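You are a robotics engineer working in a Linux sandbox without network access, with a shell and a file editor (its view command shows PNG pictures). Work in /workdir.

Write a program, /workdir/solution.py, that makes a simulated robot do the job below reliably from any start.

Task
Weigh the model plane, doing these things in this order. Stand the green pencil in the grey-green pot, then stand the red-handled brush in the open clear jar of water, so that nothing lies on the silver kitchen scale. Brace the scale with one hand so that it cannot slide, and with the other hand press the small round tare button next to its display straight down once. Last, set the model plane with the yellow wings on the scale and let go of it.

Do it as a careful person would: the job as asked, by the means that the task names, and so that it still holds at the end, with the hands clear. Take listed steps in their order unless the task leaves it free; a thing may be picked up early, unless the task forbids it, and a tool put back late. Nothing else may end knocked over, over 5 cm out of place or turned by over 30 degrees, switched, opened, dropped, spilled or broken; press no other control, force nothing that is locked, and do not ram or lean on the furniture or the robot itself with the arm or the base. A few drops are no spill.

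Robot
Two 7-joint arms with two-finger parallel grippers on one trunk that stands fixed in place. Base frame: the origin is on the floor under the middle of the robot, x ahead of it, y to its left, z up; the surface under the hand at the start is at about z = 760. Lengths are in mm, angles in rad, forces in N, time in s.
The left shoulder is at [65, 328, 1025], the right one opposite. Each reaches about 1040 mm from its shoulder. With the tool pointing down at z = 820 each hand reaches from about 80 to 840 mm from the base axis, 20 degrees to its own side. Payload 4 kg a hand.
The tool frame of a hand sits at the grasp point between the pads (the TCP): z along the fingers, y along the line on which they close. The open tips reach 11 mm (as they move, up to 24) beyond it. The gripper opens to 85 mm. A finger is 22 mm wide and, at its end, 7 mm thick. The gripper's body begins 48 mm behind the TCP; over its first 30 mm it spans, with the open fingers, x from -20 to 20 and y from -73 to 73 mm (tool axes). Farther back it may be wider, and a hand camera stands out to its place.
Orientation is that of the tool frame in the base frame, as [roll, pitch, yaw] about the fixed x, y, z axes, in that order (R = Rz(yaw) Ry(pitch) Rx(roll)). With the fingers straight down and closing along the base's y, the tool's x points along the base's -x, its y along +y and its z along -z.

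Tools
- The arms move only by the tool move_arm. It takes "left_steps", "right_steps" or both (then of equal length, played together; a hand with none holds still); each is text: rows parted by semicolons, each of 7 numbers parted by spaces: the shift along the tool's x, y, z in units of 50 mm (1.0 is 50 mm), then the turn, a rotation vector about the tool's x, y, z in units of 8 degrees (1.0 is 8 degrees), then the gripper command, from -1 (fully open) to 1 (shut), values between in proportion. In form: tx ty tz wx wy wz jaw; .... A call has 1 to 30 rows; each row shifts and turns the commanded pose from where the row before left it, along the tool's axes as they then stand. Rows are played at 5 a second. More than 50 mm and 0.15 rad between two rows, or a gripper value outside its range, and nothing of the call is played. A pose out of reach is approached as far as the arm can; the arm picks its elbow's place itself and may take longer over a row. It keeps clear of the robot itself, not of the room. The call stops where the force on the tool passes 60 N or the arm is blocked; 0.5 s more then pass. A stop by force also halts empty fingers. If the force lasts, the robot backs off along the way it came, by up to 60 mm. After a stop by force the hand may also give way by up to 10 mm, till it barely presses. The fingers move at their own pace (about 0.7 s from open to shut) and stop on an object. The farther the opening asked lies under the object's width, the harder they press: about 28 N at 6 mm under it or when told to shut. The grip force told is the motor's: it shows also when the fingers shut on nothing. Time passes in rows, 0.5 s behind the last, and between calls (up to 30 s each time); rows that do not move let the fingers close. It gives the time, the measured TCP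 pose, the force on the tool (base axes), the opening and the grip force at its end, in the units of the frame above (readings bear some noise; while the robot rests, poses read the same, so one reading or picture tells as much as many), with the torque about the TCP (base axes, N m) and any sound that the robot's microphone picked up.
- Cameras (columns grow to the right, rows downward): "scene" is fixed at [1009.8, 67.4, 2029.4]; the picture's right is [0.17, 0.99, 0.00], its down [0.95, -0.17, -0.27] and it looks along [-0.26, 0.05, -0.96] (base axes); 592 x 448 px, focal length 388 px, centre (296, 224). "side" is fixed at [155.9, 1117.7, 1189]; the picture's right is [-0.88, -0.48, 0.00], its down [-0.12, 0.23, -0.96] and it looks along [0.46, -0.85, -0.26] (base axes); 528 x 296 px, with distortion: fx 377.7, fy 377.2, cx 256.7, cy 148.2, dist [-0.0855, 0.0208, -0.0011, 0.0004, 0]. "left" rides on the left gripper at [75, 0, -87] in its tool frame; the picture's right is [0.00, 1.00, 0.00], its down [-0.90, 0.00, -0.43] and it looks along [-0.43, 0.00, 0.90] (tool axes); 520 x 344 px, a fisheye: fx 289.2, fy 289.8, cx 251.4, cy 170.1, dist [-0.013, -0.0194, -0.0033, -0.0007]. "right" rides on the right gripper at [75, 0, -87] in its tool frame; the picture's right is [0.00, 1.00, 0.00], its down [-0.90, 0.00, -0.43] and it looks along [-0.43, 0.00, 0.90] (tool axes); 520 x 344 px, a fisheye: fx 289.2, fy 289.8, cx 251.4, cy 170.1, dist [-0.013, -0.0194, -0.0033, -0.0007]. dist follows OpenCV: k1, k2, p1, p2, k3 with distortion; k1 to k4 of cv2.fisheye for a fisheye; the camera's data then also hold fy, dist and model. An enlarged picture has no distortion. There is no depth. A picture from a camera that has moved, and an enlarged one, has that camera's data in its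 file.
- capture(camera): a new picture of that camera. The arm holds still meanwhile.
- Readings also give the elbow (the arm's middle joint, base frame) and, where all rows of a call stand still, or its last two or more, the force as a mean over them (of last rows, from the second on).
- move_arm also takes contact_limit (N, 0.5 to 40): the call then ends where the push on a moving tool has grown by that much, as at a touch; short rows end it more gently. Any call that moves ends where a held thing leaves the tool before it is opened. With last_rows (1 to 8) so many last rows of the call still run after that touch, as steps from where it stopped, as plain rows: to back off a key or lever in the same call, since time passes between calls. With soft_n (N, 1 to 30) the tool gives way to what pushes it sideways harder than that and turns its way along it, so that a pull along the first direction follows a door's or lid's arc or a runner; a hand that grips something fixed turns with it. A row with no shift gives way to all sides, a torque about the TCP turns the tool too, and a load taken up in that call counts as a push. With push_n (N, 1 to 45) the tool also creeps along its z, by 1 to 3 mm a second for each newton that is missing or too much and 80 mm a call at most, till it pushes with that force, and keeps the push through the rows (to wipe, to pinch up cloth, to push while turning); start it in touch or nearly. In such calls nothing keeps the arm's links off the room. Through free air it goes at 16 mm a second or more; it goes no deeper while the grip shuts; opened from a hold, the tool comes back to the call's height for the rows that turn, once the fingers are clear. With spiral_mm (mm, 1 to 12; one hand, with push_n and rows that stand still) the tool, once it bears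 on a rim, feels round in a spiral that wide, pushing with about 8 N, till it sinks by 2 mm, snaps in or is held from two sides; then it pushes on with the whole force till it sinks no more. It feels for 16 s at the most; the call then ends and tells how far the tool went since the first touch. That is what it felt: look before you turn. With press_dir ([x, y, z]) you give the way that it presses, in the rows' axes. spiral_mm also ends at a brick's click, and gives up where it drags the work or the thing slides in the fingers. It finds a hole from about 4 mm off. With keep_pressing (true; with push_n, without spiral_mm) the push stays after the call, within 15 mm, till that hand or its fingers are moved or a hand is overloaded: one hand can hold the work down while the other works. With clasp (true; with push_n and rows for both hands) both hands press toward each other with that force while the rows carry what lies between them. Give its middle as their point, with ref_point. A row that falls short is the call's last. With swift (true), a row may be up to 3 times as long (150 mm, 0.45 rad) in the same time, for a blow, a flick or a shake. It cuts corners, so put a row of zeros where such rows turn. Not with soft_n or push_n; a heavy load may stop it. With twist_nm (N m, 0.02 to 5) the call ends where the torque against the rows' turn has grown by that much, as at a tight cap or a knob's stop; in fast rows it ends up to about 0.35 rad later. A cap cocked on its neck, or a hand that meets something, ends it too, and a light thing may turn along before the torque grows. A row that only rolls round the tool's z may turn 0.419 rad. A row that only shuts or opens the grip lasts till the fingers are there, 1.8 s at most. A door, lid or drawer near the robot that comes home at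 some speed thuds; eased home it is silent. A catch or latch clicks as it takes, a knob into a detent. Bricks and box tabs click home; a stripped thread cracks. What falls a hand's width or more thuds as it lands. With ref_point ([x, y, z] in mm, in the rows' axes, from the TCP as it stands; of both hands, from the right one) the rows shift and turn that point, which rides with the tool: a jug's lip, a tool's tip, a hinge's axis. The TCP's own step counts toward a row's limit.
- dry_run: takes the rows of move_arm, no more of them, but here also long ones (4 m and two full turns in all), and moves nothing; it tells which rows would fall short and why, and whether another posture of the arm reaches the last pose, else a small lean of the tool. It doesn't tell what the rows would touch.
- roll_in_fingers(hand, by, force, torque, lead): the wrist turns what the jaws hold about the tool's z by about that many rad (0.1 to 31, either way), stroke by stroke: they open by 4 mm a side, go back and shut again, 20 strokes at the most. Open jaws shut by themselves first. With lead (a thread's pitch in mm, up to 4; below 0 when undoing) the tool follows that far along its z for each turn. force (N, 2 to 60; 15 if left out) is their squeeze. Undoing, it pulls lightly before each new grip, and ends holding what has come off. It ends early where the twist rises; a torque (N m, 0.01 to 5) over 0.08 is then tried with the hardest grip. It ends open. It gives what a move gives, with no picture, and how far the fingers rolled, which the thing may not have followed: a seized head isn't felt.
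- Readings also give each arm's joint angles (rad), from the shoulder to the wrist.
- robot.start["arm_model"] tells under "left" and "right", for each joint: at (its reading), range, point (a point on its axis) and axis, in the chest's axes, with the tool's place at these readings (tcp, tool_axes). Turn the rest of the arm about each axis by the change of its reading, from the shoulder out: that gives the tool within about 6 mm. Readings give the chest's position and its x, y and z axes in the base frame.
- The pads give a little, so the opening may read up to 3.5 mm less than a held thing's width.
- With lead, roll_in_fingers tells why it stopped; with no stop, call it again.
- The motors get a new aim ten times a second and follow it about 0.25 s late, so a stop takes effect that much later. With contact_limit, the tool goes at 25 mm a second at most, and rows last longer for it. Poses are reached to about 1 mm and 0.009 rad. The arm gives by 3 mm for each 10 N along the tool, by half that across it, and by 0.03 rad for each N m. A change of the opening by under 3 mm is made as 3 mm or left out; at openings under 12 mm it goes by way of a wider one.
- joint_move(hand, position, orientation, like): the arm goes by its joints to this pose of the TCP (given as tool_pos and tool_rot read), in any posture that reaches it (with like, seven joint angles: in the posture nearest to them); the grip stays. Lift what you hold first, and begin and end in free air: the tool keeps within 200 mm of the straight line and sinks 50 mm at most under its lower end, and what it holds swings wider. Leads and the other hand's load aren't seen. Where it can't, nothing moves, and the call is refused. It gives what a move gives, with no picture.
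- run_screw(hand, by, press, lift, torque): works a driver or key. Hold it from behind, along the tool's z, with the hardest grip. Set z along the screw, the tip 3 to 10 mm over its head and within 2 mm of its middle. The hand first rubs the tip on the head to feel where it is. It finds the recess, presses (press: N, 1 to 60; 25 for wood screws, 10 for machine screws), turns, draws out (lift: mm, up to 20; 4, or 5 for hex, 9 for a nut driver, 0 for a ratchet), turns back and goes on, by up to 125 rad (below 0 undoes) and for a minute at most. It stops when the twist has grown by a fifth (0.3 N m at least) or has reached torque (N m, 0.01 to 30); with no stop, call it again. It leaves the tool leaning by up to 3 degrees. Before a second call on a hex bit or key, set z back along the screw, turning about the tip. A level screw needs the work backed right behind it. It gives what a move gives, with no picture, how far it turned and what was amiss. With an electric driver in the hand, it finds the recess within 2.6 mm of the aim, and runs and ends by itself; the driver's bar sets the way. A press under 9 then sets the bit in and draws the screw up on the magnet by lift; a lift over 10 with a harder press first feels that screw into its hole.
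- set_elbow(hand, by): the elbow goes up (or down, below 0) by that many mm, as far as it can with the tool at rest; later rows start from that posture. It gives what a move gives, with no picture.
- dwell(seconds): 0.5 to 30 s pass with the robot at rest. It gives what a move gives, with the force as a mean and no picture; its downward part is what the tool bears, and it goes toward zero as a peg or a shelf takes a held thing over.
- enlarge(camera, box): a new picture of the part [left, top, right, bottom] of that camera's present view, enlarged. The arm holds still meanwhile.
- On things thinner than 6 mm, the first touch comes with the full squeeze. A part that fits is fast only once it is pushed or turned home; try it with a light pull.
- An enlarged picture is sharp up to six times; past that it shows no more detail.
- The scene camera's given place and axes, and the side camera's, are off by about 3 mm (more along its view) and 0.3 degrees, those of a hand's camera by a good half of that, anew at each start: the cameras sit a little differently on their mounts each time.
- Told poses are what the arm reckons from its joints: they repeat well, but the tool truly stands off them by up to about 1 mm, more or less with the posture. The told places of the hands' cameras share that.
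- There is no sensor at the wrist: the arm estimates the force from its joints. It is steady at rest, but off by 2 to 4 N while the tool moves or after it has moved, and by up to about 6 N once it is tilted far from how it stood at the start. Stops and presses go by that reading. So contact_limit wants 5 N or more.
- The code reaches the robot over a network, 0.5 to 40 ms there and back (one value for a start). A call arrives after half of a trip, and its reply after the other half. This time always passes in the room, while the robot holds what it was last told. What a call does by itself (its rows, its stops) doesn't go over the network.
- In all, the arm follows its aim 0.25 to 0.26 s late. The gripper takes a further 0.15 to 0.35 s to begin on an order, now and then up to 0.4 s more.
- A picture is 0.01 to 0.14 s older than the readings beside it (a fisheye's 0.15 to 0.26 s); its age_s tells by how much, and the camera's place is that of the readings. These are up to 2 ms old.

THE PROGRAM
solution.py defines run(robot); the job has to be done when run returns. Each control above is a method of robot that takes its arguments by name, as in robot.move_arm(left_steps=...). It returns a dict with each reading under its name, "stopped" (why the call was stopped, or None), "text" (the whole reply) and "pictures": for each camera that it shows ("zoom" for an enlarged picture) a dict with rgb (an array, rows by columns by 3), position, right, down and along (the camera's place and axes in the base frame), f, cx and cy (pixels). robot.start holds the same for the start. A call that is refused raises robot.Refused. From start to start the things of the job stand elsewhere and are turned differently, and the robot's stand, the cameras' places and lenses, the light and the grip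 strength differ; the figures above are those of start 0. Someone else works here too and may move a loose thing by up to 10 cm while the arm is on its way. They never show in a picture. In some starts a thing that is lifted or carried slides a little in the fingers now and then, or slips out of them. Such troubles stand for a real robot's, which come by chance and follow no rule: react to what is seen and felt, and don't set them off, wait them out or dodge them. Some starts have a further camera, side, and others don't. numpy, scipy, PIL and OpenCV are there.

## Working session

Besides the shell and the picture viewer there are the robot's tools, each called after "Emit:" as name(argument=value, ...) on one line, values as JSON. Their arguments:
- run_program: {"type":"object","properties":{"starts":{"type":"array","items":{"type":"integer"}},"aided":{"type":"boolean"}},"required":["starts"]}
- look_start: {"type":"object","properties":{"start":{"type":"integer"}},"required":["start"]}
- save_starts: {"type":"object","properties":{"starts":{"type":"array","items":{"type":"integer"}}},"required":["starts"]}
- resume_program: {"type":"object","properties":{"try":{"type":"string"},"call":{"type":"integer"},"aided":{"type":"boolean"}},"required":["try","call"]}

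Start 0 reads:
clock: 0.0
left_tool_pos: [395.8, 373.1, 1159.1]
left_tool_rot: [-3.14, 0.004, 3.14]
left_contact_force: [0.0, 0.0, 0.0]
left_torque: [0.0, 0.0, 0.0]
left_opening: 85.1
left_grip_force: 0.1
left_joint angles: [1.929, -0.613, 1.197, 1.464, 0.595, 1.866, 2.536]
left_elbow: [152.0, 549.0, 1372.2]
right_tool_pos: [376.0, -1.2, 1060.9]
right_tool_rot: [-3.141, 0.0, 3.141]
right_contact_force: [0.0, 0.0, 0.0]
right_torque: [0.0, 0.0, 0.0]
right_opening: 85.1
right_grip_force: 0.0
right_joint angles: [0.796, 0.354, -0.009, 1.374, 0.003, 1.414, 2.337]
right_elbow: [166.0, -230.0, 1419.0]
chest position: [0.1, -0.0, 1024.9]
chest axes: [[1.0, -0.0002, 0.0], [0.0002, 1.0, 0.0], [0.0, 0.0, 1.0]]
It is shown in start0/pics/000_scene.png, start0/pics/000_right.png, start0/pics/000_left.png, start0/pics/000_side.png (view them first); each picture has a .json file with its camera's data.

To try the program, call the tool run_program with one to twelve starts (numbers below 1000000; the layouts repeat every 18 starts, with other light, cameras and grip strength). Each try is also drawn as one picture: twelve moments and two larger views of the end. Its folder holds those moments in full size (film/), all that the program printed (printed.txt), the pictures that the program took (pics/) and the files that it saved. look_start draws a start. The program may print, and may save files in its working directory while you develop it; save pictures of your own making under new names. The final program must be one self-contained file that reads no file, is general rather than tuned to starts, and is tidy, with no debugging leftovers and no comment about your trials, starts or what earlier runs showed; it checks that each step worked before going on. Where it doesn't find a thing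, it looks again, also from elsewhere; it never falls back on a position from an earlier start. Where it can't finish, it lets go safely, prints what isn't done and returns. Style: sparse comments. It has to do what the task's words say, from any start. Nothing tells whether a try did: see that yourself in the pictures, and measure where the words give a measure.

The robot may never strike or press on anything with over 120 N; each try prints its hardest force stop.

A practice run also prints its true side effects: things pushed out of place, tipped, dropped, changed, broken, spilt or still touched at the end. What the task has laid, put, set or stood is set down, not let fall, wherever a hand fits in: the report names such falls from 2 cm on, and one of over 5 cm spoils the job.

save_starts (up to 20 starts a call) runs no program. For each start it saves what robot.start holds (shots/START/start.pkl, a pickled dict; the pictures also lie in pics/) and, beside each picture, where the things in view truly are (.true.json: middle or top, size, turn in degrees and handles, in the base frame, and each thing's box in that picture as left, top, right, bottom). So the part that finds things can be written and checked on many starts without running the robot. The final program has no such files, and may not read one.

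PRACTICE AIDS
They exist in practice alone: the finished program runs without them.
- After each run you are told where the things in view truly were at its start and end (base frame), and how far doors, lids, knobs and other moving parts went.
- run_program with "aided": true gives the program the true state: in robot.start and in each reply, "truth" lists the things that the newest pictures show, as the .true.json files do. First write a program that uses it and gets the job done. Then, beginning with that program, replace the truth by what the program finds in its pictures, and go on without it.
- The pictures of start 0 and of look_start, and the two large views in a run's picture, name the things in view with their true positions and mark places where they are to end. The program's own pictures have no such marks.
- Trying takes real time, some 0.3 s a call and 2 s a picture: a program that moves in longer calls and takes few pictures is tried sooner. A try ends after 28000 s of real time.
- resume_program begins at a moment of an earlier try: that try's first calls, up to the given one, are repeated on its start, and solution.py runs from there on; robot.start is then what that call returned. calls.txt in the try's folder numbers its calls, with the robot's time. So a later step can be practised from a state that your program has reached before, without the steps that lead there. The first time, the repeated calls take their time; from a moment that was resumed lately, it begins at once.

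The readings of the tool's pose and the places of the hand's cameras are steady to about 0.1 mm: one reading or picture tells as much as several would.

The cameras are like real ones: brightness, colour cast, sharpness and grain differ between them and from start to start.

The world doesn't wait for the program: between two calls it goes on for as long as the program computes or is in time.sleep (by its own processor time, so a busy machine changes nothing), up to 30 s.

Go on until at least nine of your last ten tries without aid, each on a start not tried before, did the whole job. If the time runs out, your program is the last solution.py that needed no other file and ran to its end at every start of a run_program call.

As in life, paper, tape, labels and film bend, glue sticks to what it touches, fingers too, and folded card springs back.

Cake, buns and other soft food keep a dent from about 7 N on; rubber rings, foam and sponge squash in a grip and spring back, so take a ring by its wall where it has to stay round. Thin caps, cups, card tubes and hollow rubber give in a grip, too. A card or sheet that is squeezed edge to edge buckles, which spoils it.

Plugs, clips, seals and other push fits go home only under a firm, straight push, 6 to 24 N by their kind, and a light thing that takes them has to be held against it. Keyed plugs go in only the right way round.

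```bash
cd /workdir && ls -laR . | head -50 && for f in start0/pics/*.json; do echo $f; cat $f; echo; done; nproc; free -g; python3 -V; python3 -c "import cv2, numpy, scipy; print(cv2.__version__, numpy.__version__, scipy.__version__)"; pip list 2>/dev/null
```

```text
.:
total 16
drwxr-xr-x  4 agent agent 4096 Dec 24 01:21 .
drwxr-xr-x 22 root  root  4096 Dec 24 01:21 ..
drwxr-xr-x  2 agent agent 4096 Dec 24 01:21 pics
drwxr-xr-x  3 agent agent 4096 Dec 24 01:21 start0

./pics:
total 8
drwxr-xr-x 2 agent agent 4096 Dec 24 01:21 .
drwxr-xr-x 4 agent agent 4096 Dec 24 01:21 ..

./start0:
total 12
drwxr-xr-x 3 agent agent 4096 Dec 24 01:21 .
drwxr-xr-x 4 agent agent 4096 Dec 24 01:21 ..
drwxr-xr-x 2 agent agent 4096 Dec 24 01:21 pics

./start0/pics:
total 1176
drwxr-xr-x 2 agent agent   4096 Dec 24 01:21 .
drwxr-xr-x 3 agent agent   4096 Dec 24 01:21 ..
-rw-r--r-- 1 agent agent    273 Jan  1  1970 000_left.json
-rw-r--r-- 1 agent agent 265069 Jan  1  1970 000_left.png
-rw-r--r-- 1 agent agent    268 Jan  1  1970 000_right.json
-rw-r--r-- 1 agent agent 266026 Jan  1  1970 000_right.png
-rw-r--r-- 1 agent agent    194 Jan  1  1970 000_scene.json
-rw-r--r-- 1 agent agent 403809 Jan  1  1970 000_scene.png
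-rw-r--r-- 1 agent agent    275 Jan  1  1970 000_side.json
-rw-r--r-- 1 agent agent 241170 Jan  1  1970 000_side.png
start0/pics/000_left.json
{"position": [319.9, 373.3, 1245.9], "right": [0.0022, 1.0, -0.0009], "down": [0.9006, -0.0016, 0.4347], "along": [0.4347, -0.0016, -0.9006], "f": 289.2, "cx": 251.4, "cy": 170.1, "fy": 289.8, "dist": [-0.013, -0.0194, -0.0033, -0.0007], "model": "fisheye", "age_s": 0.228}
start0/pics/000_right.json
{"position": [299.8, -0.1, 1148.0], "right": [0.0008, 1.0, 0.0012], "down": [0.9024, -0.0012, 0.431], "along": [0.431, 0.0007, -0.9024], "f": 289.2, "cx": 251.4, "cy": 170.1, "fy": 289.8, "dist": [-0.013, -0.0194, -0.0033, -0.0007], "model": "fisheye", "age_s": 0.199}
start0/pics/000_scene.json
{"position": [1009.8, 67.4, 2029.4], "right": [0.1722, 0.9851, 0.0], "down": [0.9489, -0.1659, -0.2685], "along": [-0.2645, 0.0462, -0.9633], "f": 387.9, "cx": 296.0, "cy": 224.0, "age_s": 0.09}
start0/pics/000_side.json
{"position": [155.9, 1117.7, 1189.0], "right": [-0.8796, -0.4757, 0.0], "down": [-0.1247, 0.2306, -0.965], "along": [0.459, -0.8489, -0.2622], "f": 377.7, "cx": 256.7, "cy": 148.2, "fy": 377.2, "dist": [-0.0855, 0.0208, -0.0011, 0.0004, 0], "model": "radial", "age_s": 0.083}
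2
               total        used        free      shared  buff/cache   available
Mem:               3           0           3           0           0           3
Swap:              0           0           0
Python 3.13.15
4.12.0 2.3.5 1.16.1
```

View /workdir/start0/pics/000_scene.png

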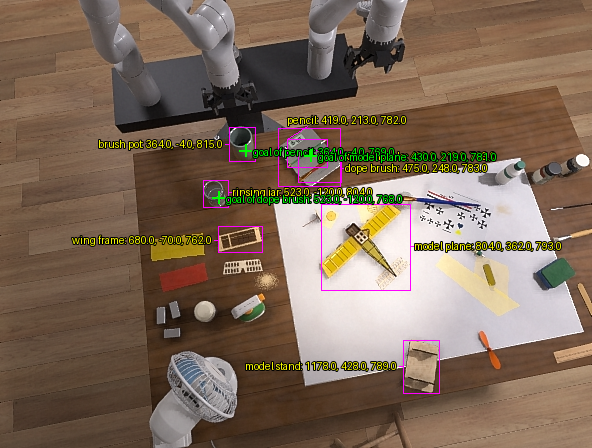

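View /workdir/start0/pics/000_right.png

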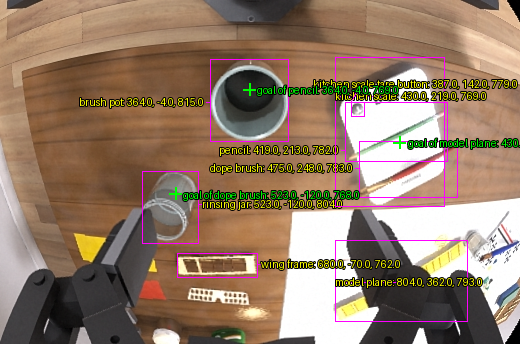

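View /workdir/start0/pics/000_left.png

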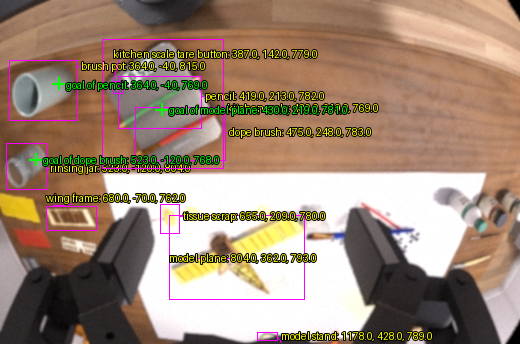

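View /workdir/start0/pics/000_side.png

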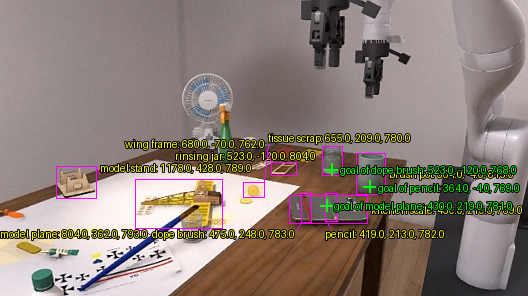

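Emit:
save_starts(starts=[0,1,2,3,4,5,6,7,8,9,10,11,12,13,14,15,16,17])

```text
shots/0: start.pkl, pics/000_scene.true.json, pics/000_right.true.json, pics/000_left.true.json, pics/000_side.true.json
shots/1: start.pkl, pics/000_scene.true.json, pics/000_right.true.json, pics/000_left.true.json, pics/000_side.true.json
shots/2: start.pkl, pics/000_scene.true.json, pics/000_right.true.json, pics/000_left.true.json, pics/000_side.true.json
shots/3: start.pkl, pics/000_scene.true.json, pics/000_right.true.json, pics/000_left.true.json, pics/000_side.true.json
shots/4: start.pkl, pics/000_scene.true.json, pics/000_right.true.json, pics/000_left.true.json, pics/000_side.true.json
shots/5: start.pkl, pics/000_scene.true.json, pics/000_right.true.json, pics/000_left.true.json, pics/000_side.true.json
shots/6: start.pkl, pics/000_scene.true.json, pics/000_right.true.json, pics/000_left.true.json, pics/000_side.true.json
shots/7: start.pkl, pics/000_scene.true.json, pics/000_right.true.json, pics/000_left.true.json, pics/000_side.true.json
shots/8: start.pkl, pics/000_scene.true.json, pics/000_right.true.json, pics/000_left.true.json, pics/000_side.true.json
shots/9: start.pkl, pics/000_scene.true.json, pics/000_right.true.json, pics/000_left.true.json, pics/000_side.true.json
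shots/10: start.pkl, pics/000_scene.true.json, pics/000_right.true.json, pics/000_left.true.json, pics/000_side.true.json
shots/11: start.pkl, pics/000_scene.true.json, pics/000_right.true.json, pics/000_left.true.json, pics/000_side.true.json
shots/12: start.pkl, pics/000_scene.true.json, pics/000_right.true.json, pics/000_left.true.json, pics/000_side.true.json
shots/13: start.pkl, pics/000_scene.true.json, pics/000_right.true.json, pics/000_left.true.json, pics/000_side.true.json
shots/14: start.pkl, pics/000_scene.true.json, pics/000_right.true.json, pics/000_left.true.json, pics/000_side.true.json
shots/15: start.pkl, pics/000_scene.true.json, pics/000_right.true.json, pics/000_left.true.json, pics/000_side.true.json
shots/16: start.pkl, pics/000_scene.true.json, pics/000_right.true.json, pics/000_left.true.json, pics/000_side.true.json
shots/17: start.pkl, pics/000_scene.true.json, pics/000_right.true.json, pics/000_left.true.json, pics/000_side.true.json
```

```bash
cd /workdir && ls -R shots/0 shots/1; cat shots/0/pics/000_scene.true.json; echo; cat shots/0/pics/000_right.true.json; python3 -c "
import pickle
d=pickle.load(open('shots/0/start.pkl','rb'))
for k,v in d.items():
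    if k=='pictures':
        for c,p in v.items(): print(c,{a:(b if a!='rgb' else b.shape) for a,b in p.items()})
    else: print(k,v)
"
```

```text
shots/0:
pics
start.pkl

shots/0/pics:
000_left.json
000_left.png
000_left.true.json
000_right.json
000_right.png
000_right.true.json
000_scene.json
000_scene.png
000_scene.true.json
000_side.json
000_side.png
000_side.true.json

shots/1:
pics
start.pkl

shots/1/pics:
000_left.json
000_left.png
000_left.true.json
000_right.json
000_right.png
000_right.true.json
000_scene.json
000_scene.png
000_scene.true.json
000_side.json
000_side.png
000_side.true.json
{"time_s": 0.0, "things": [{"name": "pencil", "centre": [419.0, 213.0, 782.0], "size": [172.0, 8.0, 8.0], "yaw": -63.0, "tilt": 0, "foot_top_z": [778.0, 786.0], "box": [287, 139, 327, 167]}, {"name": "brush pot", "centre": [364.0, -4.0, 815.0], "size": [76.0, 76.0, 110.0], "yaw": 45.0, "tilt": 0, "foot_top_z": [760.0, 870.0], "box": [229, 127, 255, 161]}, {"name": "model stand", "centre": [1178.0, 428.0, 789.0], "size": [90.0, 140.0, 58.0], "yaw": 66.0, "tilt": 0, "foot_top_z": [760.0, 818.0], "box": [403, 340, 439, 393]}, {"name": "dope brush", "centre": [475.0, 248.0, 783.0], "size": [190.0, 14.0, 11.0], "yaw": -63.0, "tilt": 1, "foot_top_z": [777.0, 790.0], "box": [298, 150, 341, 182]}, {"name": "rinsing jar", "centre": [523.0, -120.0, 804.0], "size": [68.0, 68.0, 88.0], "yaw": 104.0, "tilt": 0, "foot_top_z": [760.0, 848.0], "box": [203, 180, 228, 207]}, {"name": "kitchen scale", "centre": [430.0, 219.0, 769.0], "size": [150.0, 190.0, 18.0], "yaw": -63.0, "tilt": 0, "foot_top_z": [760.0, 778.0], "box": [278, 128, 340, 186]}, {"name": "kitchen scale tare button", "centre": [387.0, 142.0, 779.0], "handles": [[387.0, 142.0, 781.0]], "moves": "slides", "axis": [0.0, 0.0, -1.0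], "now": -0.0, "shut_open": [0.0, 2.0]}, {"name": "model plane", "centre": [804.0, 362.0, 793.0], "size": [337.0, 225.0, 66.0], "yaw": -58.0, "tilt": 0, "foot_top_z": [760.0, 826.0], "box": [321, 204, 410, 290]}, {"name": "wing frame", "centre": [680.0, -70.0, 762.0], "size": [150.0, 53.0, 6.0], "yaw": -86.0, "tilt": 7, "foot_top_z": [756.0, 768.0], "box": [218, 226, 262, 252]}, {"name": "tissue scrap", "centre": [655.0, 209.0, 780.0], "corners": [[680.0, 213.0, 801.0], [679.0, 227.0, 768.0], [629.0, 211.0, 761.0], [628.0, 196.0, 793.0]], "top_z": 801.0, "own_corners": [[628.0, 196.0, 793.0], [680.0, 213.0, 801.0], [679.0, 227.0, 768.0], [629.0, 211.0, 761.0]], "lies_open": 0.41}]}
{"time_s": 0.0, "things": [{"name": "pencil", "centre": [419.0, 213.0, 782.0], "size": [172.0, 8.0, 8.0], "yaw": -63.0, "tilt": 0, "foot_top_z": [778.0, 786.0], "box": [345, 102, 447, 161]}, {"name": "brush pot", "centre": [364.0, -4.0, 815.0], "size": [76.0, 76.0, 110.0], "yaw": 45.0, "tilt": 0, "foot_top_z": [760.0, 870.0], "box": [210, 59, 288, 141]}, {"name": "model stand", "centre": [1178.0, 428.0, 789.0], "size": [90.0, 140.0, 58.0], "yaw": 66.0, "tilt": 0, "foot_top_z": [760.0, 818.0]}, {"name": "dope brush", "centre": [475.0, 248.0, 783.0], "size": [190.0, 14.0, 11.0], "yaw": -63.0, "tilt": 1, "foot_top_z": [777.0, 790.0], "box": [359, 141, 457, 197]}, {"name": "rinsing jar", "centre": [523.0, -120.0, 804.0], "size": [68.0, 68.0, 88.0], "yaw": 104.0, "tilt": 0, "foot_top_z": [760.0, 848.0], "box": [142, 171, 198, 243]}, {"name": "kitchen scale", "centre": [430.0, 219.0, 769.0], "size": [150.0, 190.0, 18.0], "yaw": -63.0, "tilt": 0, "foot_top_z": [760.0, 778.0], "box": [335, 57, 444, 206]}, {"name": "kitchen scale tare button", "centre": [387.0, 142.0, 779.0], "handles": [[387.0, 142.0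, 781.0]], "moves": "slides", "axis": [0.0, 0.0, -1.0], "now": -0.0, "shut_open": [0.0, 2.0], "box": [351, 102, 364, 116]}, {"name": "model plane", "centre": [804.0, 362.0, 793.0], "size": [337.0, 225.0, 66.0], "yaw": -58.0, "tilt": 0, "foot_top_z": [760.0, 826.0], "box": [335, 240, 467, 321]}, {"name": "wing frame", "centre": [680.0, -70.0, 762.0], "size": [150.0, 53.0, 6.0], "yaw": -86.0, "tilt": 7, "foot_top_z": [756.0, 768.0], "box": [177, 253, 257, 277]}, {"name": "tissue scrap", "centre": [655.0, 209.0, 780.0], "corners": [[680.0, 213.0, 801.0], [679.0, 227.0, 768.0], [629.0, 211.0, 761.0], [628.0, 196.0, 793.0]], "top_z": 801.0, "own_corners": [[628.0, 196.0, 793.0], [680.0, 213.0, 801.0], [679.0, 227.0, 768.0], [629.0, 211.0, 761.0]], "lies_open": 0.41}]}stopped None
text clock: 0.0
left_tool_pos: [395.8, 373.1, 1159.1]
left_tool_rot: [-3.14, 0.004, 3.14]
left_contact_force: [0.0, 0.0, 0.0]
left_torque: [0.0, 0.0, 0.0]
left_opening: 85.1
left_grip_force: 0.1
left_joint angles: [1.929, -0.613, 1.197, 1.464, 0.595, 1.866, 2.536]
left_elbow: [152.0, 549.0, 1372.2]
right_tool_pos: [376.0, -1.2, 1060.9]
right_tool_rot: [-3.141, 0.0, 3.141]
right_contact_force: [0.0, 0.0, 0.0]
right_torque: [0.0, 0.0, 0.0]
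right_opening: 85.1
right_grip_force: 0.0
right_joint angles: [0.796, 0.354, -0.009, 1.374, 0.003, 1.414, 2.337]
right_elbow: [166.0, -230.0, 1419.0]
chest position: [0.1, -0.0, 1024.9]
chest axes: [[1.0, -0.0002, 0.0], [0.0002, 1.0, 0.0], [0.0, 0.0, 1.0]]
clock 0.0
left_tool_pos [395.8, 373.1, 1159.1]
left_tool_rot [-3.14, 0.004, 3.14]
left_contact_force [0.0, 0.0, 0.0]
left_torque [0.0, 0.0, 0.0]
left_opening 85.1
left_grip_force 0.1
left_joint angles [1.929, -0.613, 1.197, 1.464, 0.595, 1.866, 2.536]
left_elbow [152.0, 549.0, 1372.2]
right_tool_pos [376.0, -1.2, 1060.9]
right_tool_rot [-3.141, 0.0, 3.141]
right_contact_force [0.0, 0.0, 0.0]
right_torque [0.0, 0.0, 0.0]
right_opening 85.1
right_grip_force 0.0
right_joint angles [0.796, 0.354, -0.009, 1.374, 0.003, 1.414, 2.337]
right_elbow [166.0, -230.0, 1419.0]
chest position [0.1, -0.0, 1024.9]
chest axes [[1.0, -0.0002, 0.0], [0.0002, 1.0, 0.0], [0.0, 0.0, 1.0]]
scene {'position': array([1009.8,   67.4, 2029.4]), 'right': array([0.1722, 0.9851, 0.    ]), 'down': array([ 0.9489, -0.1659, -0.2685]), 'along': array([-0.2645,  0.0462, -0.9633]), 'f': 387.9, 'cx': 296.0, 'cy': 224.0, 'age_s': 0.09, 'rgb': (448, 592, 3)}
right {'position': array([ 2.998e+02, -1.000e-01,  1.148e+03]), 'right': array([8.0e-04, 1.0e+00, 1.2e-03]), 'down': array([ 0.9024, -0.0012,  0.431 ]), 'along': array([ 4.310e-01,  7.000e-04, -9.024e-01]), 'f': 289.2, 'cx': 251.4, 'cy': 170.1, 'fy': 289.8, 'dist': array([-0.013 , -0.0194, -0.0033, -0.0007]), 'model': 'fisheye', 'age_s': 0.199, 'rgb': (344, 520, 3)}
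left {'position': array([ 319.9,  373.3, 1245.9]), 'right': array([ 2.2e-03,  1.0e+00, -9.0e-04]), 'down': array([ 0.9006, -0.0016,  0.4347]), 'along': array([ 0.4347, -0.0016, -0.9006]), 'f': 289.2, 'cx': 251.4, 'cy': 170.1, 'fy': 289.8, 'dist': array([-0.013 , -0.0194, -0.0033, -0.0007]), 'model': 'fisheye', 'age_s': 0.228, 'rgb': (344, 520, 3)}
side {'position': array([ 155.9, 1117.7, 1189. ]), 'right': array([-0.8796, -0.4757,  0.    ]), 'down': array([-0.1247,  0.2306, -0.965 ]), 'along': array([ 0.459 , -0.8489, -0.2622]), 'f': 377.7, 'cx': 256.7, 'cy': 148.2, 'fy': 377.2, 'dist': array([-0.0855,  0.0208, -0.0011,  0.0004,  0.    ]), 'model': 'radial', 'age_s': 0.083, 'rgb': (296, 528, 3)}
arm_model {'left': {'at': [1.92824, -0.61296, 1.19817, 1.46416, 0.59586, 1.86646, 2.53649], 'range': [[-3.05433, 3.05433], [-2.19911, 2.19911], [-3.05433, 3.05433], [0.03491, 2.53073], [-3.05433, 3.05433], [-2.04204, 2.04204], [-3.05433, 3.05433]], 'point': [[60.0, 330.0, -128.4], [65.0, 328.1, 0.0], [113.4, 439.3, 172.1], [151.8, 548.9, 347.6], [311.7, 431.8, 412.5], [394.8, 374.0, 443.8], [395.3, 373.5, 276.4]], 'axis': [[0.0, 0.0, -1.0], [0.9368, -0.3499, 0.0], [0.2013, 0.5389, 0.8179], [0.6076, 0.5862, -0.5358], [0.7854, -0.5441, 0.2953], [0.5694, 0.8221, 0.0004], [0.0036, -0.0021, -1.0]], 'slides': [False, False, False, False, False, False, False], 'tcp': [395.8, 373.2, 134.3], 'tool_axes': [[-1.0, 0.0007, -0.0036], [0.0007, 1.0, -0.0021], [0.0036, -0.0021, -1.0]]}, 'right': {'at': [0.79639, 0.35395, -0.00855, 1.3741, 0.00297, 1.41407, 2.33717], 'range': [[-3.05433, 3.05433], [-2.19911, 2.19911], [-3.05433, 3.05433], [0.03491, 2.53073], [-3.05433, 3.05433], [-2.04204, 2.04204], [-3.05433, 3.05433]], 'point': [[60.0, -330.0, -128.4], [63.8, -333.8, 0.0], [119.4, -286.1, 197.3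], [165.8, -229.5, 394.7], [303.9, -76.8, 362.1], [376.3, -1.2, 345.5], [376.1, -1.2, 178.0]], 'axis': [[0.0, 0.0, 1.0], [-0.7148, 0.6993, 0.0], [-0.2424, -0.2478, -0.938], [-0.7204, 0.6935, 0.003], [-0.6846, -0.7119, 0.1566], [-0.7207, 0.6932, 0.0001], [0.0005, 0.0003, 1.0]], 'slides': [False, False, False, False, False, False, False], 'tcp': [376.0, -1.2, 36.0], 'tool_axes': [[-1.0, -0.0004, 0.0005], [-0.0004, 1.0, -0.0003], [-0.0005, -0.0003, -1.0]]}}
```

```bash
cd /workdir && mkdir -p dev view && cat > dev/summ.py <<'E'
import pickle, json, glob, sys
for s in range(18):
    d=pickle.load(open(f'shots/{s}/start.pkl','rb'))
    T={}
    for f in glob.glob(f'shots/{s}/pics/*.true.json'):
        for t in json.load(open(f))['things']: T[t['name']]=t
    print('==',s, d['left_tool_pos'],d['left_tool_rot'],d['right_tool_pos'],d['right_tool_rot'], list(d['pictures']), d['pictures']['scene']['position'], d['pictures']['scene']['f'],d['pictures']['scene']['rgb'].shape, d['pictures']['left']['f'], d['pictures']['left']['rgb'].shape,d['chest position'])
    for n,t in sorted(T.items()):
        print('   ',n,t['centre'],t.get('size'),t.get('yaw'),t.get('tilt'),t.get('foot_top_z'))
E
python3 dev/summ.py
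python3 -c "
import cv2,numpy as np
for k in range(3):
    im=[cv2.imread(f'shots/{s}/pics/000_scene.png') for s in range(6*k,6*k+6)]
    im=[cv2.resize(i,(592,448)) for i in im]
    cv2.imwrite(f'view/sc{k}.png',np.vstack([np.hstack(im[:3]),np.hstack(im[3:])]))
"
```

```text
== 0 [395.8, 373.1, 1159.1] [-3.14, 0.004, 3.14] [376.0, -1.2, 1060.9] [-3.141, 0.0, 3.141] ['scene', 'right', 'left', 'side'] [1009.8   67.4 2029.4] 387.9 (448, 592, 3) 289.2 (344, 520, 3) [0.1, -0.0, 1024.9]
    brush pot [364.0, -4.0, 815.0] [76.0, 76.0, 110.0] 45.0 0 [760.0, 870.0]
    dope brush [475.0, 248.0, 783.0] [190.0, 14.0, 11.0] -63.0 1 [777.0, 790.0]
    kitchen scale [430.0, 219.0, 769.0] [150.0, 190.0, 18.0] -63.0 0 [760.0, 778.0]
    kitchen scale tare button [387.0, 142.0, 779.0] None None None None
    model plane [804.0, 362.0, 793.0] [337.0, 225.0, 66.0] -58.0 0 [760.0, 826.0]
    model stand [1178.0, 428.0, 789.0] [90.0, 140.0, 58.0] 66.0 0 [760.0, 818.0]
    pencil [419.0, 213.0, 782.0] [172.0, 8.0, 8.0] -63.0 0 [778.0, 786.0]
    rinsing jar [523.0, -120.0, 804.0] [68.0, 68.0, 88.0] 104.0 0 [760.0, 848.0]
    tissue scrap [655.0, 209.0, 780.0] None None None None
    wing frame [680.0, -70.0, 762.0] [150.0, 53.0, 6.0] -86.0 7 [756.0, 768.0]
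== 1 [441.2, 130.0, 1130.2] [-3.141, 0.0, -3.14] [411.7, -204.9, 1139.3] [-3.141, 0.002, 3.142] ['scene', 'right', 'left', 'side'] [ 682.1 -353.9 2024.9] 527.2 (448, 592, 3) 289.2 (344, 520, 3) [-0.1, 0.0, 1024.8]
    brush pot [568.0, -305.0, 815.0] [76.0, 76.0, 110.0] -113.0 0 [760.0, 870.0]
    dope brush [533.0, 16.0, 783.0] [190.0, 14.0, 11.0] -81.0 1 [777.0, 790.0]
    kitchen scale [481.0, 3.0, 769.0] [150.0, 190.0, 18.0] -81.0 0 [760.0, 778.0]
    kitchen scale tare button [416.0, -57.0, 779.0] None None None None
    model plane [804.0, 362.0, 793.0] [337.0, 225.0, 66.0] -58.0 0 [760.0, 826.0]
    model stand [1188.0, 275.0, 789.0] [90.0, 140.0, 58.0] -20.0 0 [760.0, 818.0]
    pencil [469.0, 1.0, 782.0] [172.0, 8.0, 8.0] -81.0 0 [778.0, 786.0]
    rinsing jar [380.0, -269.0, 804.0] [68.0, 68.0, 88.0] -37.0 0 [760.0, 848.0]
    tissue scrap [664.0, 246.0, 762.0] None None None None
    wheel [656.0, 253.0, 761.0] [34.0, 34.0, 2.0] -70.0 0 [760.0, 762.0]
    wheel on a stick [657.0, 208.0, 776.0] [34.0, 34.0, 2.0] 17.0 104 [758.0, 795.0]
== 2 [469.1, 275.1, 1091.9] [3.141, 0.002, -3.142] [363.3, -97.7, 1163.8] [-3.141, -0.002, -3.142] ['scene', 'right', 'left', 'side'] [ 701.3  -64.3 2145.9] 363.8 (448, 592, 3) 289.2 (344, 520, 3) [-0.0, -0.1, 1024.9]
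    brush pot [469.0, -336.0, 815.0] [76.0, 76.0, 110.0] -141.0 0 [760.0, 870.0]
    dope brush [504.0, 223.0, 783.0] [190.0, 14.0, 11.0] -45.0 1 [777.0, 790.0]
    kitchen scale [470.0, 182.0, 769.0] [150.0, 190.0, 18.0] -45.0 0 [760.0, 778.0]
    kitchen scale tare button [453.0, 95.0, 779.0] None None None None
    model plane [804.0, 362.0, 793.0] [337.0, 225.0, 66.0] -58.0 0 [760.0, 826.0]
    model stand [1193.0, 270.0, 789.0] [90.0, 140.0, 58.0] 143.0 0 [760.0, 818.0]
    paste glass [657.0, 499.0, 788.0] [53.0, 52.0, 56.0] -90.0 0 [760.0, 816.0]
    pencil [462.0, 173.0, 782.0] [172.0, 8.0, 8.0] -45.0 0 [778.0, 786.0]
    rinsing jar [355.0, -277.0, 804.0] [68.0, 68.0, 88.0] 99.0 0 [760.0, 848.0]
    rudder [655.0, 397.0, 761.0] [35.0, 42.0, 2.0] -88.0 0 [760.0, 761.0]
    tissue scrap [664.0, 246.0, 762.0] None None None None
    tissue square [661.0, 389.0, 761.0] None None None None
    wheel [656.0, 253.0, 761.0] [34.0, 34.0, 2.0] -70.0 0 [760.0, 762.0]
    wheel on a stick [657.0, 208.0, 776.0] [34.0, 34.0, 2.0] 17.0 104 [758.0, 795.0]
== 3 [428.2, 168.1, 1097.1] [-3.14, 0.002, -3.14] [416.7, -194.8, 1164.2] [-3.141, 0.0, 3.139] ['scene', 'right', 'left', 'side'] [ 724.8 -251.9 2051.1] 450.4 (448, 592, 3) 289.2 (344, 520, 3) [0.0, -0.0, 1024.8]
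    brush pot [524.0, -246.0, 815.0] [76.0, 76.0, 110.0] -49.0 0 [760.0, 870.0]
    dope brush [473.0, 82.0, 783.0] [190.0, 14.0, 11.0] -60.0 1 [777.0, 790.0]
    kitchen scale [430.0, 51.0, 769.0] [150.0, 190.0, 18.0] -60.0 0 [760.0, 778.0]
    kitchen scale tare button [391.0, -28.0, 779.0] None None None None
    model plane [754.0, 362.0, 793.0] [337.0, 225.0, 66.0] -58.0 0 [760.0, 826.0]
    model stand [1152.0, 224.0, 789.0] [90.0, 140.0, 58.0] 148.0 0 [760.0, 818.0]
    pencil [420.0, 45.0, 782.0] [172.0, 8.0, 8.0] -60.0 0 [778.0, 786.0]
    rinsing jar [466.0, -352.0, 804.0] [68.0, 68.0, 88.0] 93.0 0 [760.0, 848.0]
    rudder [605.0, 397.0, 761.0] [35.0, 42.0, 2.0] -88.0 0 [760.0, 761.0]
    tissue scrap [614.0, 246.0, 762.0] None None None None
    tissue square [611.0, 389.0, 761.0] None None None None
    wheel [606.0, 253.0, 761.0] [34.0, 34.0, 2.0] -70.0 0 [760.0, 762.0]
    wheel on a stick [607.0, 208.0, 776.0] [34.0, 34.0, 2.0] 17.0 104 [758.0, 795.0]
== 4 [432.6, 157.1, 1098.3] [-3.141, 0.0, 3.141] [412.7, -204.0, 1082.9] [-3.14, 0.002, -3.14] ['scene', 'right', 'left', 'side'] [ 640.5 -445.6 2028.9] 427.5 (448, 592, 3) 289.2 (344, 520, 3) [-0.1, 0.1, 1024.9]
    brush pot [400.0, -466.0, 815.0] [76.0, 76.0, 110.0] 102.0 0 [760.0, 870.0]
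    cocktail stick [617.0, 79.0, 769.0] [2.0, 2.0, 66.0] 17.0 104 [760.0, 778.0]
    dope brush [476.0, 90.0, 783.0] [190.0, 14.0, 11.0] -99.0 1 [777.0, 790.0]
    kitchen scale [423.0, 94.0, 769.0] [150.0, 190.0, 18.0] -99.0 0 [760.0, 778.0]
    kitchen scale tare button [342.0, 58.0, 779.0] None None None None
    model plane [754.0, 262.0, 793.0] [337.0, 225.0, 66.0] -58.0 0 [760.0, 826.0]
    model stand [1106.0, 397.0, 789.0] [90.0, 140.0, 58.0] -25.0 0 [760.0, 818.0]
    pencil [411.0, 96.0, 782.0] [172.0, 8.0, 8.0] -99.0 0 [778.0, 786.0]
    rinsing jar [314.0, -203.0, 804.0] [68.0, 68.0, 88.0] -162.0 0 [760.0, 848.0]
    rudder [605.0, 298.0, 761.0] [35.0, 42.0, 2.0] -88.0 0 [760.0, 761.0]
    tissue scrap [614.0, 146.0, 762.0] None None None None
    tissue square [611.0, 289.0, 761.0] None None None None
    wheel [606.0, 153.0, 761.0] [34.0, 34.0, 2.0] -70.0 0 [760.0, 762.0]
    wheel on a stick [607.0, 108.0, 776.0] [34.0, 34.0, 2.0] 17.0 104 [758.0, 795.0]
    wing frame [630.0, -169.0, 762.0] [150.0, 53.0, 6.0] -86.0 7 [756.0, 768.0]
== 5 [396.9, 232.1, 1179.8] [-3.141, 0.0, 3.14] [348.3, -142.1, 1157.0] [-3.141, 0.0, 3.141] ['scene', 'right', 'left', 'side'] [ 510.8 -169.9 2131. ] 423.0 (448, 592, 3) 289.2 (344, 520, 3) [-0.0, 0.0, 1024.8]
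    brush pot [585.0, -374.0, 815.0] [76.0, 76.0, 110.0] -6.0 0 [760.0, 870.0]
    dope brush [508.0, 182.0, 783.0] [190.0, 14.0, 11.0] -89.0 1 [777.0, 790.0]
    kitchen scale [455.0, 176.0, 769.0] [150.0, 190.0, 18.0] -89.0 0 [760.0, 778.0]
    kitchen scale tare button [382.0, 126.0, 779.0] None None None None
    model plane [804.0, 312.0, 793.0] [337.0, 225.0, 66.0] -58.0 0 [760.0, 826.0]
    model stand [1188.0, 404.0, 789.0] [90.0, 140.0, 58.0] 48.0 0 [760.0, 818.0]
    pencil [443.0, 176.0, 782.0] [172.0, 8.0, 8.0] -89.0 0 [778.0, 786.0]
    rinsing jar [403.0, -380.0, 804.0] [68.0, 68.0, 88.0] 17.0 0 [760.0, 848.0]
== 6 [410.7, 206.6, 1136.8] [-3.142, 0.0, 3.14] [333.7, -174.1, 1181.9] [-3.142, 0.0, 3.141] ['scene', 'right', 'left', 'side'] [ 584.8   89.8 2042.5] 364.8 (448, 592, 3) 289.2 (344, 520, 3) [-0.2, 0.2, 1024.7]
    brush pot [494.0, -250.0, 815.0] [76.0, 76.0, 110.0] 91.0 0 [760.0, 870.0]
    dope brush [428.0, 23.0, 783.0] [190.0, 14.0, 11.0] -100.0 1 [777.0, 790.0]
    kitchen scale [375.0, 27.0, 769.0] [150.0, 190.0, 18.0] -100.0 0 [760.0, 778.0]
    kitchen scale tare button [294.0, -8.0, 779.0] None None None None
    model plane [754.0, 312.0, 793.0] [337.0, 225.0, 66.0] -58.0 0 [760.0, 826.0]
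    model stand [1133.0, 385.0, 789.0] [90.0, 140.0, 58.0] 109.0 0 [760.0, 818.0]
    pencil [363.0, 29.0, 782.0] [172.0, 8.0, 8.0] -100.0 0 [778.0, 786.0]
    rinsing jar [536.0, -144.0, 804.0] [68.0, 68.0, 88.0] 168.0 0 [760.0, 848.0]
    rudder [605.0, 347.0, 761.0] [35.0, 42.0, 2.0] -88.0 0 [760.0, 761.0]
    tissue scrap [614.0, 196.0, 762.0] None None None None
    tissue square [611.0, 339.0, 761.0] None None None None
    wheel [606.0, 203.0, 761.0] [34.0, 34.0, 2.0] -70.0 0 [760.0, 762.0]
    wheel on a stick [607.0, 158.0, 776.0] [34.0, 34.0, 2.0] 17.0 104 [758.0, 795.0]
== 7 [445.2, 116.2, 1093.8] [3.141, 0.002, 3.14] [408.8, -210.7, 1146.1] [3.141, 0.002, 3.14] ['scene', 'right', 'left', 'side'] [ 392.4 -202.6 1997.5] 362.1 (448, 592, 3) 289.2 (344, 520, 3) [0.2, 0.0, 1024.9]
    brush pot [507.0, -442.0, 815.0] [76.0, 76.0, 110.0] 140.0 0 [760.0, 870.0]
    dope brush [601.0, -42.0, 783.0] [190.0, 14.0, 11.0] -92.0 1 [777.0, 790.0]
    kitchen scale [548.0, -45.0, 769.0] [150.0, 190.0, 18.0] -92.0 0 [760.0, 778.0]
    kitchen scale tare button [473.0, -91.0, 779.0] None None None None
    model plane [854.0, 262.0, 793.0] [337.0, 225.0, 66.0] -58.0 0 [760.0, 826.0]
    model stand [1118.0, 318.0, 789.0] [90.0, 140.0, 58.0] -178.0 0 [760.0, 818.0]
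    pencil [536.0, -45.0, 782.0] [172.0, 8.0, 8.0] -92.0 0 [778.0, 786.0]
    rinsing jar [580.0, -214.0, 804.0] [68.0, 68.0, 88.0] 137.0 0 [760.0, 848.0]
    tissue scrap [714.0, 146.0, 762.0] None None None None
    wheel [706.0, 153.0, 761.0] [34.0, 34.0, 2.0] -70.0 0 [760.0, 762.0]
    wheel on a stick [707.0, 108.0, 776.0] [34.0, 34.0, 2.0] 17.0 104 [758.0, 795.0]
== 8 [457.2, 46.4, 1152.2] [-3.14, 0.0, 3.141] [366.4, -278.4, 1140.8] [3.141, 0.0, 3.14] ['scene', 'right', 'left', 'side'] [ 972.8 -215.4 2008.7] 367.7 (448, 592, 3) 289.2 (344, 520, 3) [-0.1, 0.0, 1024.8]
    brush pot [427.0, -266.0, 815.0] [76.0, 76.0, 110.0] 13.0 0 [760.0, 870.0]
    dope brush [489.0, -46.0, 783.0] [190.0, 14.0, 11.0] -73.0 1 [777.0, 790.0]
    kitchen scale [440.0, -66.0, 769.0] [150.0, 190.0, 18.0] -73.0 0 [760.0, 778.0]
    kitchen scale tare button [384.0, -134.0, 779.0] None None None None
    model plane [804.0, 262.0, 793.0] [337.0, 225.0, 66.0] -58.0 0 [760.0, 826.0]
    model stand [1183.0, 122.0, 789.0] [90.0, 140.0, 58.0] 70.0 0 [760.0, 818.0]
    pencil [429.0, -70.0, 782.0] [172.0, 8.0, 8.0] -73.0 0 [778.0, 786.0]
    rinsing jar [499.0, -437.0, 804.0] [68.0, 68.0, 88.0] -123.0 0 [760.0, 848.0]
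    tissue scrap [655.0, 109.0, 780.0] None None None None
    wheel on a stick [657.0, 108.0, 776.0] [34.0, 34.0, 2.0] 17.0 104 [758.0, 795.0]
== 9 [414.2, 199.8, 1166.7] [-3.141, 0.002, -3.141] [352.3, -131.5, 1162.3] [3.142, 0.0, -3.14] ['scene', 'right', 'left', 'side'] [ 876.2 -407.2 2098.3] 417.3 (448, 592, 3) 289.2 (344, 520, 3) [-0.2, -0.1, 1024.7]
    brush pot [554.0, -222.0, 815.0] [76.0, 76.0, 110.0] -159.0 0 [760.0, 870.0]
    dope brush [536.0, 114.0, 783.0] [190.0, 14.0, 11.0] -113.0 1 [777.0, 790.0]
    kitchen scale [485.0, 130.0, 769.0] [150.0, 190.0, 18.0] -113.0 0 [760.0, 778.0]
    kitchen scale tare button [398.0, 114.0, 779.0] None None None None
    model plane [804.0, 262.0, 793.0] [337.0, 225.0, 66.0] -58.0 0 [760.0, 826.0]
    model stand [1231.0, 287.0, 789.0] [90.0, 140.0, 58.0] 7.0 0 [760.0, 818.0]
    pencil [474.0, 135.0, 782.0] [172.0, 8.0, 8.0] -113.0 0 [778.0, 786.0]
    rinsing jar [376.0, -440.0, 804.0] [68.0, 68.0, 88.0] -40.0 0 [760.0, 848.0]
== 10 [358.0, 115.5, 1166.7] [3.141, 0.0, 3.142] [332.6, -176.2, 1177.3] [3.14, 0.002, 3.14] ['scene', 'right', 'left', 'side'] [ 839.5 -364.6 1967.7] 421.2 (448, 592, 3) 289.2 (344, 520, 3) [0.2, 0.1, 1024.6]
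    brush pot [571.0, -385.0, 815.0] [76.0, 76.0, 110.0] -49.0 0 [760.0, 870.0]
    dope brush [480.0, 49.0, 783.0] [190.0, 14.0, 11.0] -75.0 1 [777.0, 790.0]
    kitchen scale [430.0, 31.0, 769.0] [150.0, 190.0, 18.0] -75.0 0 [760.0, 778.0]
    kitchen scale tare button [371.0, -35.0, 779.0] None None None None
    model plane [854.0, 312.0, 793.0] [337.0, 225.0, 66.0] -58.0 0 [760.0, 826.0]
    model stand [1234.0, 312.0, 789.0] [90.0, 140.0, 58.0] -8.0 0 [760.0, 818.0]
    pencil [418.0, 28.0, 782.0] [172.0, 8.0, 8.0] -75.0 0 [778.0, 786.0]
    rinsing jar [645.0, -148.0, 804.0] [68.0, 68.0, 88.0] -102.0 0 [760.0, 848.0]
== 11 [381.3, 387.0, 1167.0] [3.14, -0.002, -3.14] [376.6, -3.6, 1061.1] [-3.141, 0.002, -3.14] ['scene', 'right', 'left', 'side'] [ 748.   567.8 2007.8] 495.5 (448, 592, 3) 289.2 (344, 520, 3) [0.1, -0.1, 1024.7]
    brush pot [597.0, -120.0, 815.0] [76.0, 76.0, 110.0] -92.0 0 [760.0, 870.0]
    dope brush [537.0, 296.0, 783.0] [190.0, 14.0, 11.0] -64.0 1 [777.0, 790.0]
    kitchen scale [491.0, 269.0, 769.0] [150.0, 190.0, 18.0] -64.0 0 [760.0, 778.0]
    kitchen scale tare button [445.0, 193.0, 779.0] None None None None
    model plane [854.0, 312.0, 793.0] [337.0, 225.0, 66.0] -58.0 0 [760.0, 826.0]
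    model stand [1177.0, 390.0, 789.0] [90.0, 140.0, 58.0] -82.0 0 [760.0, 818.0]
    pencil [480.0, 264.0, 782.0] [172.0, 8.0, 8.0] -64.0 0 [778.0, 786.0]
    rinsing jar [443.0, -150.0, 804.0] [68.0, 68.0, 88.0] 57.0 0 [760.0, 848.0]
== 12 [412.3, 203.6, 1108.1] [3.142, -0.002, 3.141] [407.9, -212.4, 1098.2] [3.141, -0.002, -3.136] ['scene', 'right', 'left', 'side'] [ 709.9  270.9 2040.6] 379.4 (448, 592, 3) 289.2 (344, 520, 3) [0.0, -0.1, 1024.6]
    brush pot [521.0, -286.0, 815.0] [76.0, 76.0, 110.0] -91.0 0 [760.0, 870.0]
    cocktail stick [667.0, 179.0, 769.0] [2.0, 2.0, 66.0] 17.0 104 [760.0, 778.0]
    dope brush [461.0, -22.0, 783.0] [190.0, 14.0, 11.0] -100.0 1 [777.0, 790.0]
    kitchen scale [408.0, -18.0, 769.0] [150.0, 190.0, 18.0] -100.0 0 [760.0, 778.0]
    kitchen scale tare button [327.0, -53.0, 779.0] None None None None
    model plane [804.0, 362.0, 793.0] [337.0, 225.0, 66.0] -58.0 0 [760.0, 826.0]
    model stand [1168.0, 411.0, 789.0] [90.0, 140.0, 58.0] -59.0 0 [760.0, 818.0]
    pencil [396.0, -16.0, 782.0] [172.0, 8.0, 8.0] -100.0 0 [778.0, 786.0]
    rinsing jar [568.0, -51.0, 804.0] [68.0, 68.0, 88.0] -9.0 0 [760.0, 848.0]
    tissue scrap [664.0, 246.0, 762.0] None None None None
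    wheel [656.0, 253.0, 761.0] [34.0, 34.0, 2.0] -70.0 0 [760.0, 762.0]
    wheel on a stick [657.0, 208.0, 776.0] [34.0, 34.0, 2.0] 17.0 104 [758.0, 795.0]
    wing tissue [670.0, -275.0, 760.0] None None None None
== 13 [346.5, 145.9, 1187.1] [3.141, 0.0, -3.141] [432.7, -156.7, 1100.3] [-3.142, 0.0, 3.14] ['scene', 'right', 'left', 'side'] [ 847.4 -144.2 2106.7] 358.7 (448, 592, 3) 289.2 (344, 520, 3) [0.0, -0.3, 1024.7]
    brush pot [393.0, -182.0, 815.0] [76.0, 76.0, 110.0] -73.0 0 [760.0, 870.0]
    dope brush [496.0, 69.0, 783.0] [190.0, 14.0, 11.0] -102.0 1 [777.0, 790.0]
    kitchen scale [443.0, 76.0, 769.0] [150.0, 190.0, 18.0] -102.0 0 [760.0, 778.0]
    kitchen scale tare button [361.0, 44.0, 779.0] None None None None
    model plane [854.0, 262.0, 793.0] [337.0, 225.0, 66.0] -58.0 0 [760.0, 826.0]
    model stand [1211.0, 235.0, 789.0] [90.0, 140.0, 58.0] -151.0 0 [760.0, 818.0]
    pencil [431.0, 78.0, 782.0] [172.0, 8.0, 8.0] -102.0 0 [778.0, 786.0]
    rinsing jar [459.0, -455.0, 804.0] [68.0, 68.0, 88.0] 175.0 0 [760.0, 848.0]
    wing frame [730.0, -170.0, 762.0] [150.0, 53.0, 6.0] -86.0 7 [756.0, 768.0]
== 14 [345.7, 303.1, 1176.8] [-3.141, 0.0, -3.141] [374.8, -32.7, 1118.5] [-3.142, 0.0, -3.141] ['scene', 'right', 'left', 'side'] [ 851.3 -260.8 2124.5] 447.6 (448, 592, 3) 289.2 (344, 520, 3) [0.1, 0.2, 1024.9]
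    brush pot [291.0, -296.0, 815.0] [76.0, 76.0, 110.0] -58.0 0 [760.0, 870.0]
    dope brush [455.0, 298.0, 783.0] [190.0, 14.0, 11.0] -64.0 1 [777.0, 790.0]
    kitchen scale [410.0, 270.0, 769.0] [150.0, 190.0, 18.0] -64.0 0 [760.0, 778.0]
    kitchen scale tare button [365.0, 194.0, 779.0] None None None None
    model plane [754.0, 362.0, 793.0] [337.0, 225.0, 66.0] -58.0 0 [760.0, 826.0]
    model stand [1174.0, 382.0, 789.0] [90.0, 140.0, 58.0] -161.0 0 [760.0, 818.0]
    pencil [399.0, 265.0, 782.0] [172.0, 8.0, 8.0] -64.0 0 [778.0, 786.0]
    rinsing jar [484.0, -350.0, 804.0] [68.0, 68.0, 88.0] -4.0 0 [760.0, 848.0]
    wing frame [630.0, -70.0, 762.0] [150.0, 53.0, 6.0] -86.0 7 [756.0, 768.0]
== 15 [402.8, 223.1, 1115.7] [-3.141, 0.002, -3.142] [418.0, -192.1, 1153.5] [3.141, 0.0, 3.141] ['scene', 'right', 'left', 'side'] [ 889.6 -417.5 2019.6] 405.2 (448, 592, 3) 289.2 (344, 520, 3) [0.0, 0.1, 1025.0]
    brush pot [442.0, -434.0, 815.0] [76.0, 76.0, 110.0] 22.0 0 [760.0, 870.0]
    dope brush [446.0, 137.0, 783.0] [190.0, 14.0, 11.0] -98.0 1 [777.0, 790.0]
    kitchen scale [393.0, 139.0, 769.0] [150.0, 190.0, 18.0] -98.0 0 [760.0, 778.0]
    kitchen scale tare button [313.0, 101.0, 779.0] None None None None
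    model plane [754.0, 262.0, 793.0] [337.0, 225.0, 66.0] -58.0 0 [760.0, 826.0]
    model stand [1157.0, 373.0, 789.0] [90.0, 140.0, 58.0] -34.0 0 [760.0, 818.0]
    paste glass [607.0, 399.0, 788.0] [53.0, 52.0, 56.0] -90.0 0 [760.0, 816.0]
    pencil [381.0, 141.0, 782.0] [172.0, 8.0, 8.0] -98.0 0 [778.0, 786.0]
    rinsing jar [464.0, -300.0, 804.0] [68.0, 68.0, 88.0] -147.0 0 [760.0, 848.0]
    rudder [605.0, 298.0, 761.0] [35.0, 42.0, 2.0] -88.0 0 [760.0, 761.0]
    tissue scrap [614.0, 146.0, 762.0] None None None None
    tissue square [611.0, 289.0, 761.0] None None None None
    wheel [606.0, 153.0, 761.0] [34.0, 34.0, 2.0] -70.0 0 [760.0, 762.0]
    wheel on a stick [607.0, 108.0, 776.0] [34.0, 34.0, 2.0] 17.0 104 [758.0, 795.0]
    wing frame [630.0, -169.0, 762.0] [150.0, 53.0, 6.0] -86.0 7 [756.0, 768.0]
== 16 [405.3, 217.4, 1125.4] [-3.141, 0.002, -3.141] [369.7, -69.4, 1155.5] [3.141, 0.0, -3.141] ['scene', 'right', 'left', 'side'] [ 992.3   22.2 2063.3] 360.4 (448, 592, 3) 289.2 (344, 520, 3) [-0.0, 0.1, 1024.6]
    brush pot [354.0, -150.0, 815.0] [76.0, 76.0, 110.0] -178.0 0 [760.0, 870.0]
    dope brush [460.0, 191.0, 783.0] [190.0, 14.0, 11.0] -82.0 1 [777.0, 790.0]
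    kitchen scale [408.0, 179.0, 769.0] [150.0, 190.0, 18.0] -82.0 0 [760.0, 778.0]
    kitchen scale tare button [342.0, 121.0, 779.0] None None None None
    model plane [754.0, 262.0, 793.0] [337.0, 225.0, 66.0] -58.0 0 [760.0, 826.0]
    model stand [1099.0, 254.0, 789.0] [90.0, 140.0, 58.0] 42.0 0 [760.0, 818.0]
    paste glass [607.0, 399.0, 788.0] [53.0, 52.0, 56.0] -90.0 0 [760.0, 816.0]
    pencil [396.0, 177.0, 782.0] [172.0, 8.0, 8.0] -82.0 0 [778.0, 786.0]
    rinsing jar [365.0, -326.0, 804.0] [68.0, 68.0, 88.0] 43.0 0 [760.0, 848.0]
    rudder [605.0, 297.0, 761.0] [35.0, 42.0, 2.0] -88.0 0 [760.0, 761.0]
    tissue scrap [614.0, 146.0, 762.0] None None None None
    tissue square [611.0, 289.0, 761.0] None None None None
    wheel [606.0, 153.0, 761.0] [34.0, 34.0, 2.0] -70.0 0 [760.0, 762.0]
    wheel on a stick [607.0, 108.0, 776.0] [34.0, 34.0, 2.0] 17.0 104 [758.0, 795.0]
== 17 [399.5, 228.1, 1157.5] [-3.142, 0.0, -3.142] [436.5, -145.2, 1096.8] [3.142, 0.0, -3.141] ['scene', 'right', 'left', 'side'] [ 863.6 -393.8 2052.3] 417.5 (448, 592, 3) 289.2 (344, 520, 3) [-0.1, -0.2, 1024.7]
    brush pot [499.0, -260.0, 815.0] [76.0, 76.0, 110.0] -63.0 0 [760.0, 870.0]
    dope brush [538.0, 219.0, 783.0] [190.0, 14.0, 11.0] -89.0 1 [777.0, 790.0]
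    kitchen scale [485.0, 213.0, 769.0] [150.0, 190.0, 18.0] -89.0 0 [760.0, 778.0]
    kitchen scale tare button [413.0, 162.0, 779.0] None None None None
    model plane [804.0, 262.0, 793.0] [337.0, 225.0, 66.0] -58.0 0 [760.0, 826.0]
    model stand [1204.0, 352.0, 789.0] [90.0, 140.0, 58.0] -96.0 0 [760.0, 818.0]
    pencil [473.0, 213.0, 782.0] [172.0, 8.0, 8.0] -89.0 0 [778.0, 786.0]
    rinsing jar [471.0, -380.0, 804.0] [68.0, 68.0, 88.0] -56.0 0 [760.0, 848.0]
    wing frame [680.0, -170.0, 762.0] [150.0, 53.0, 6.0] -86.0 7 [756.0, 768.0]
```

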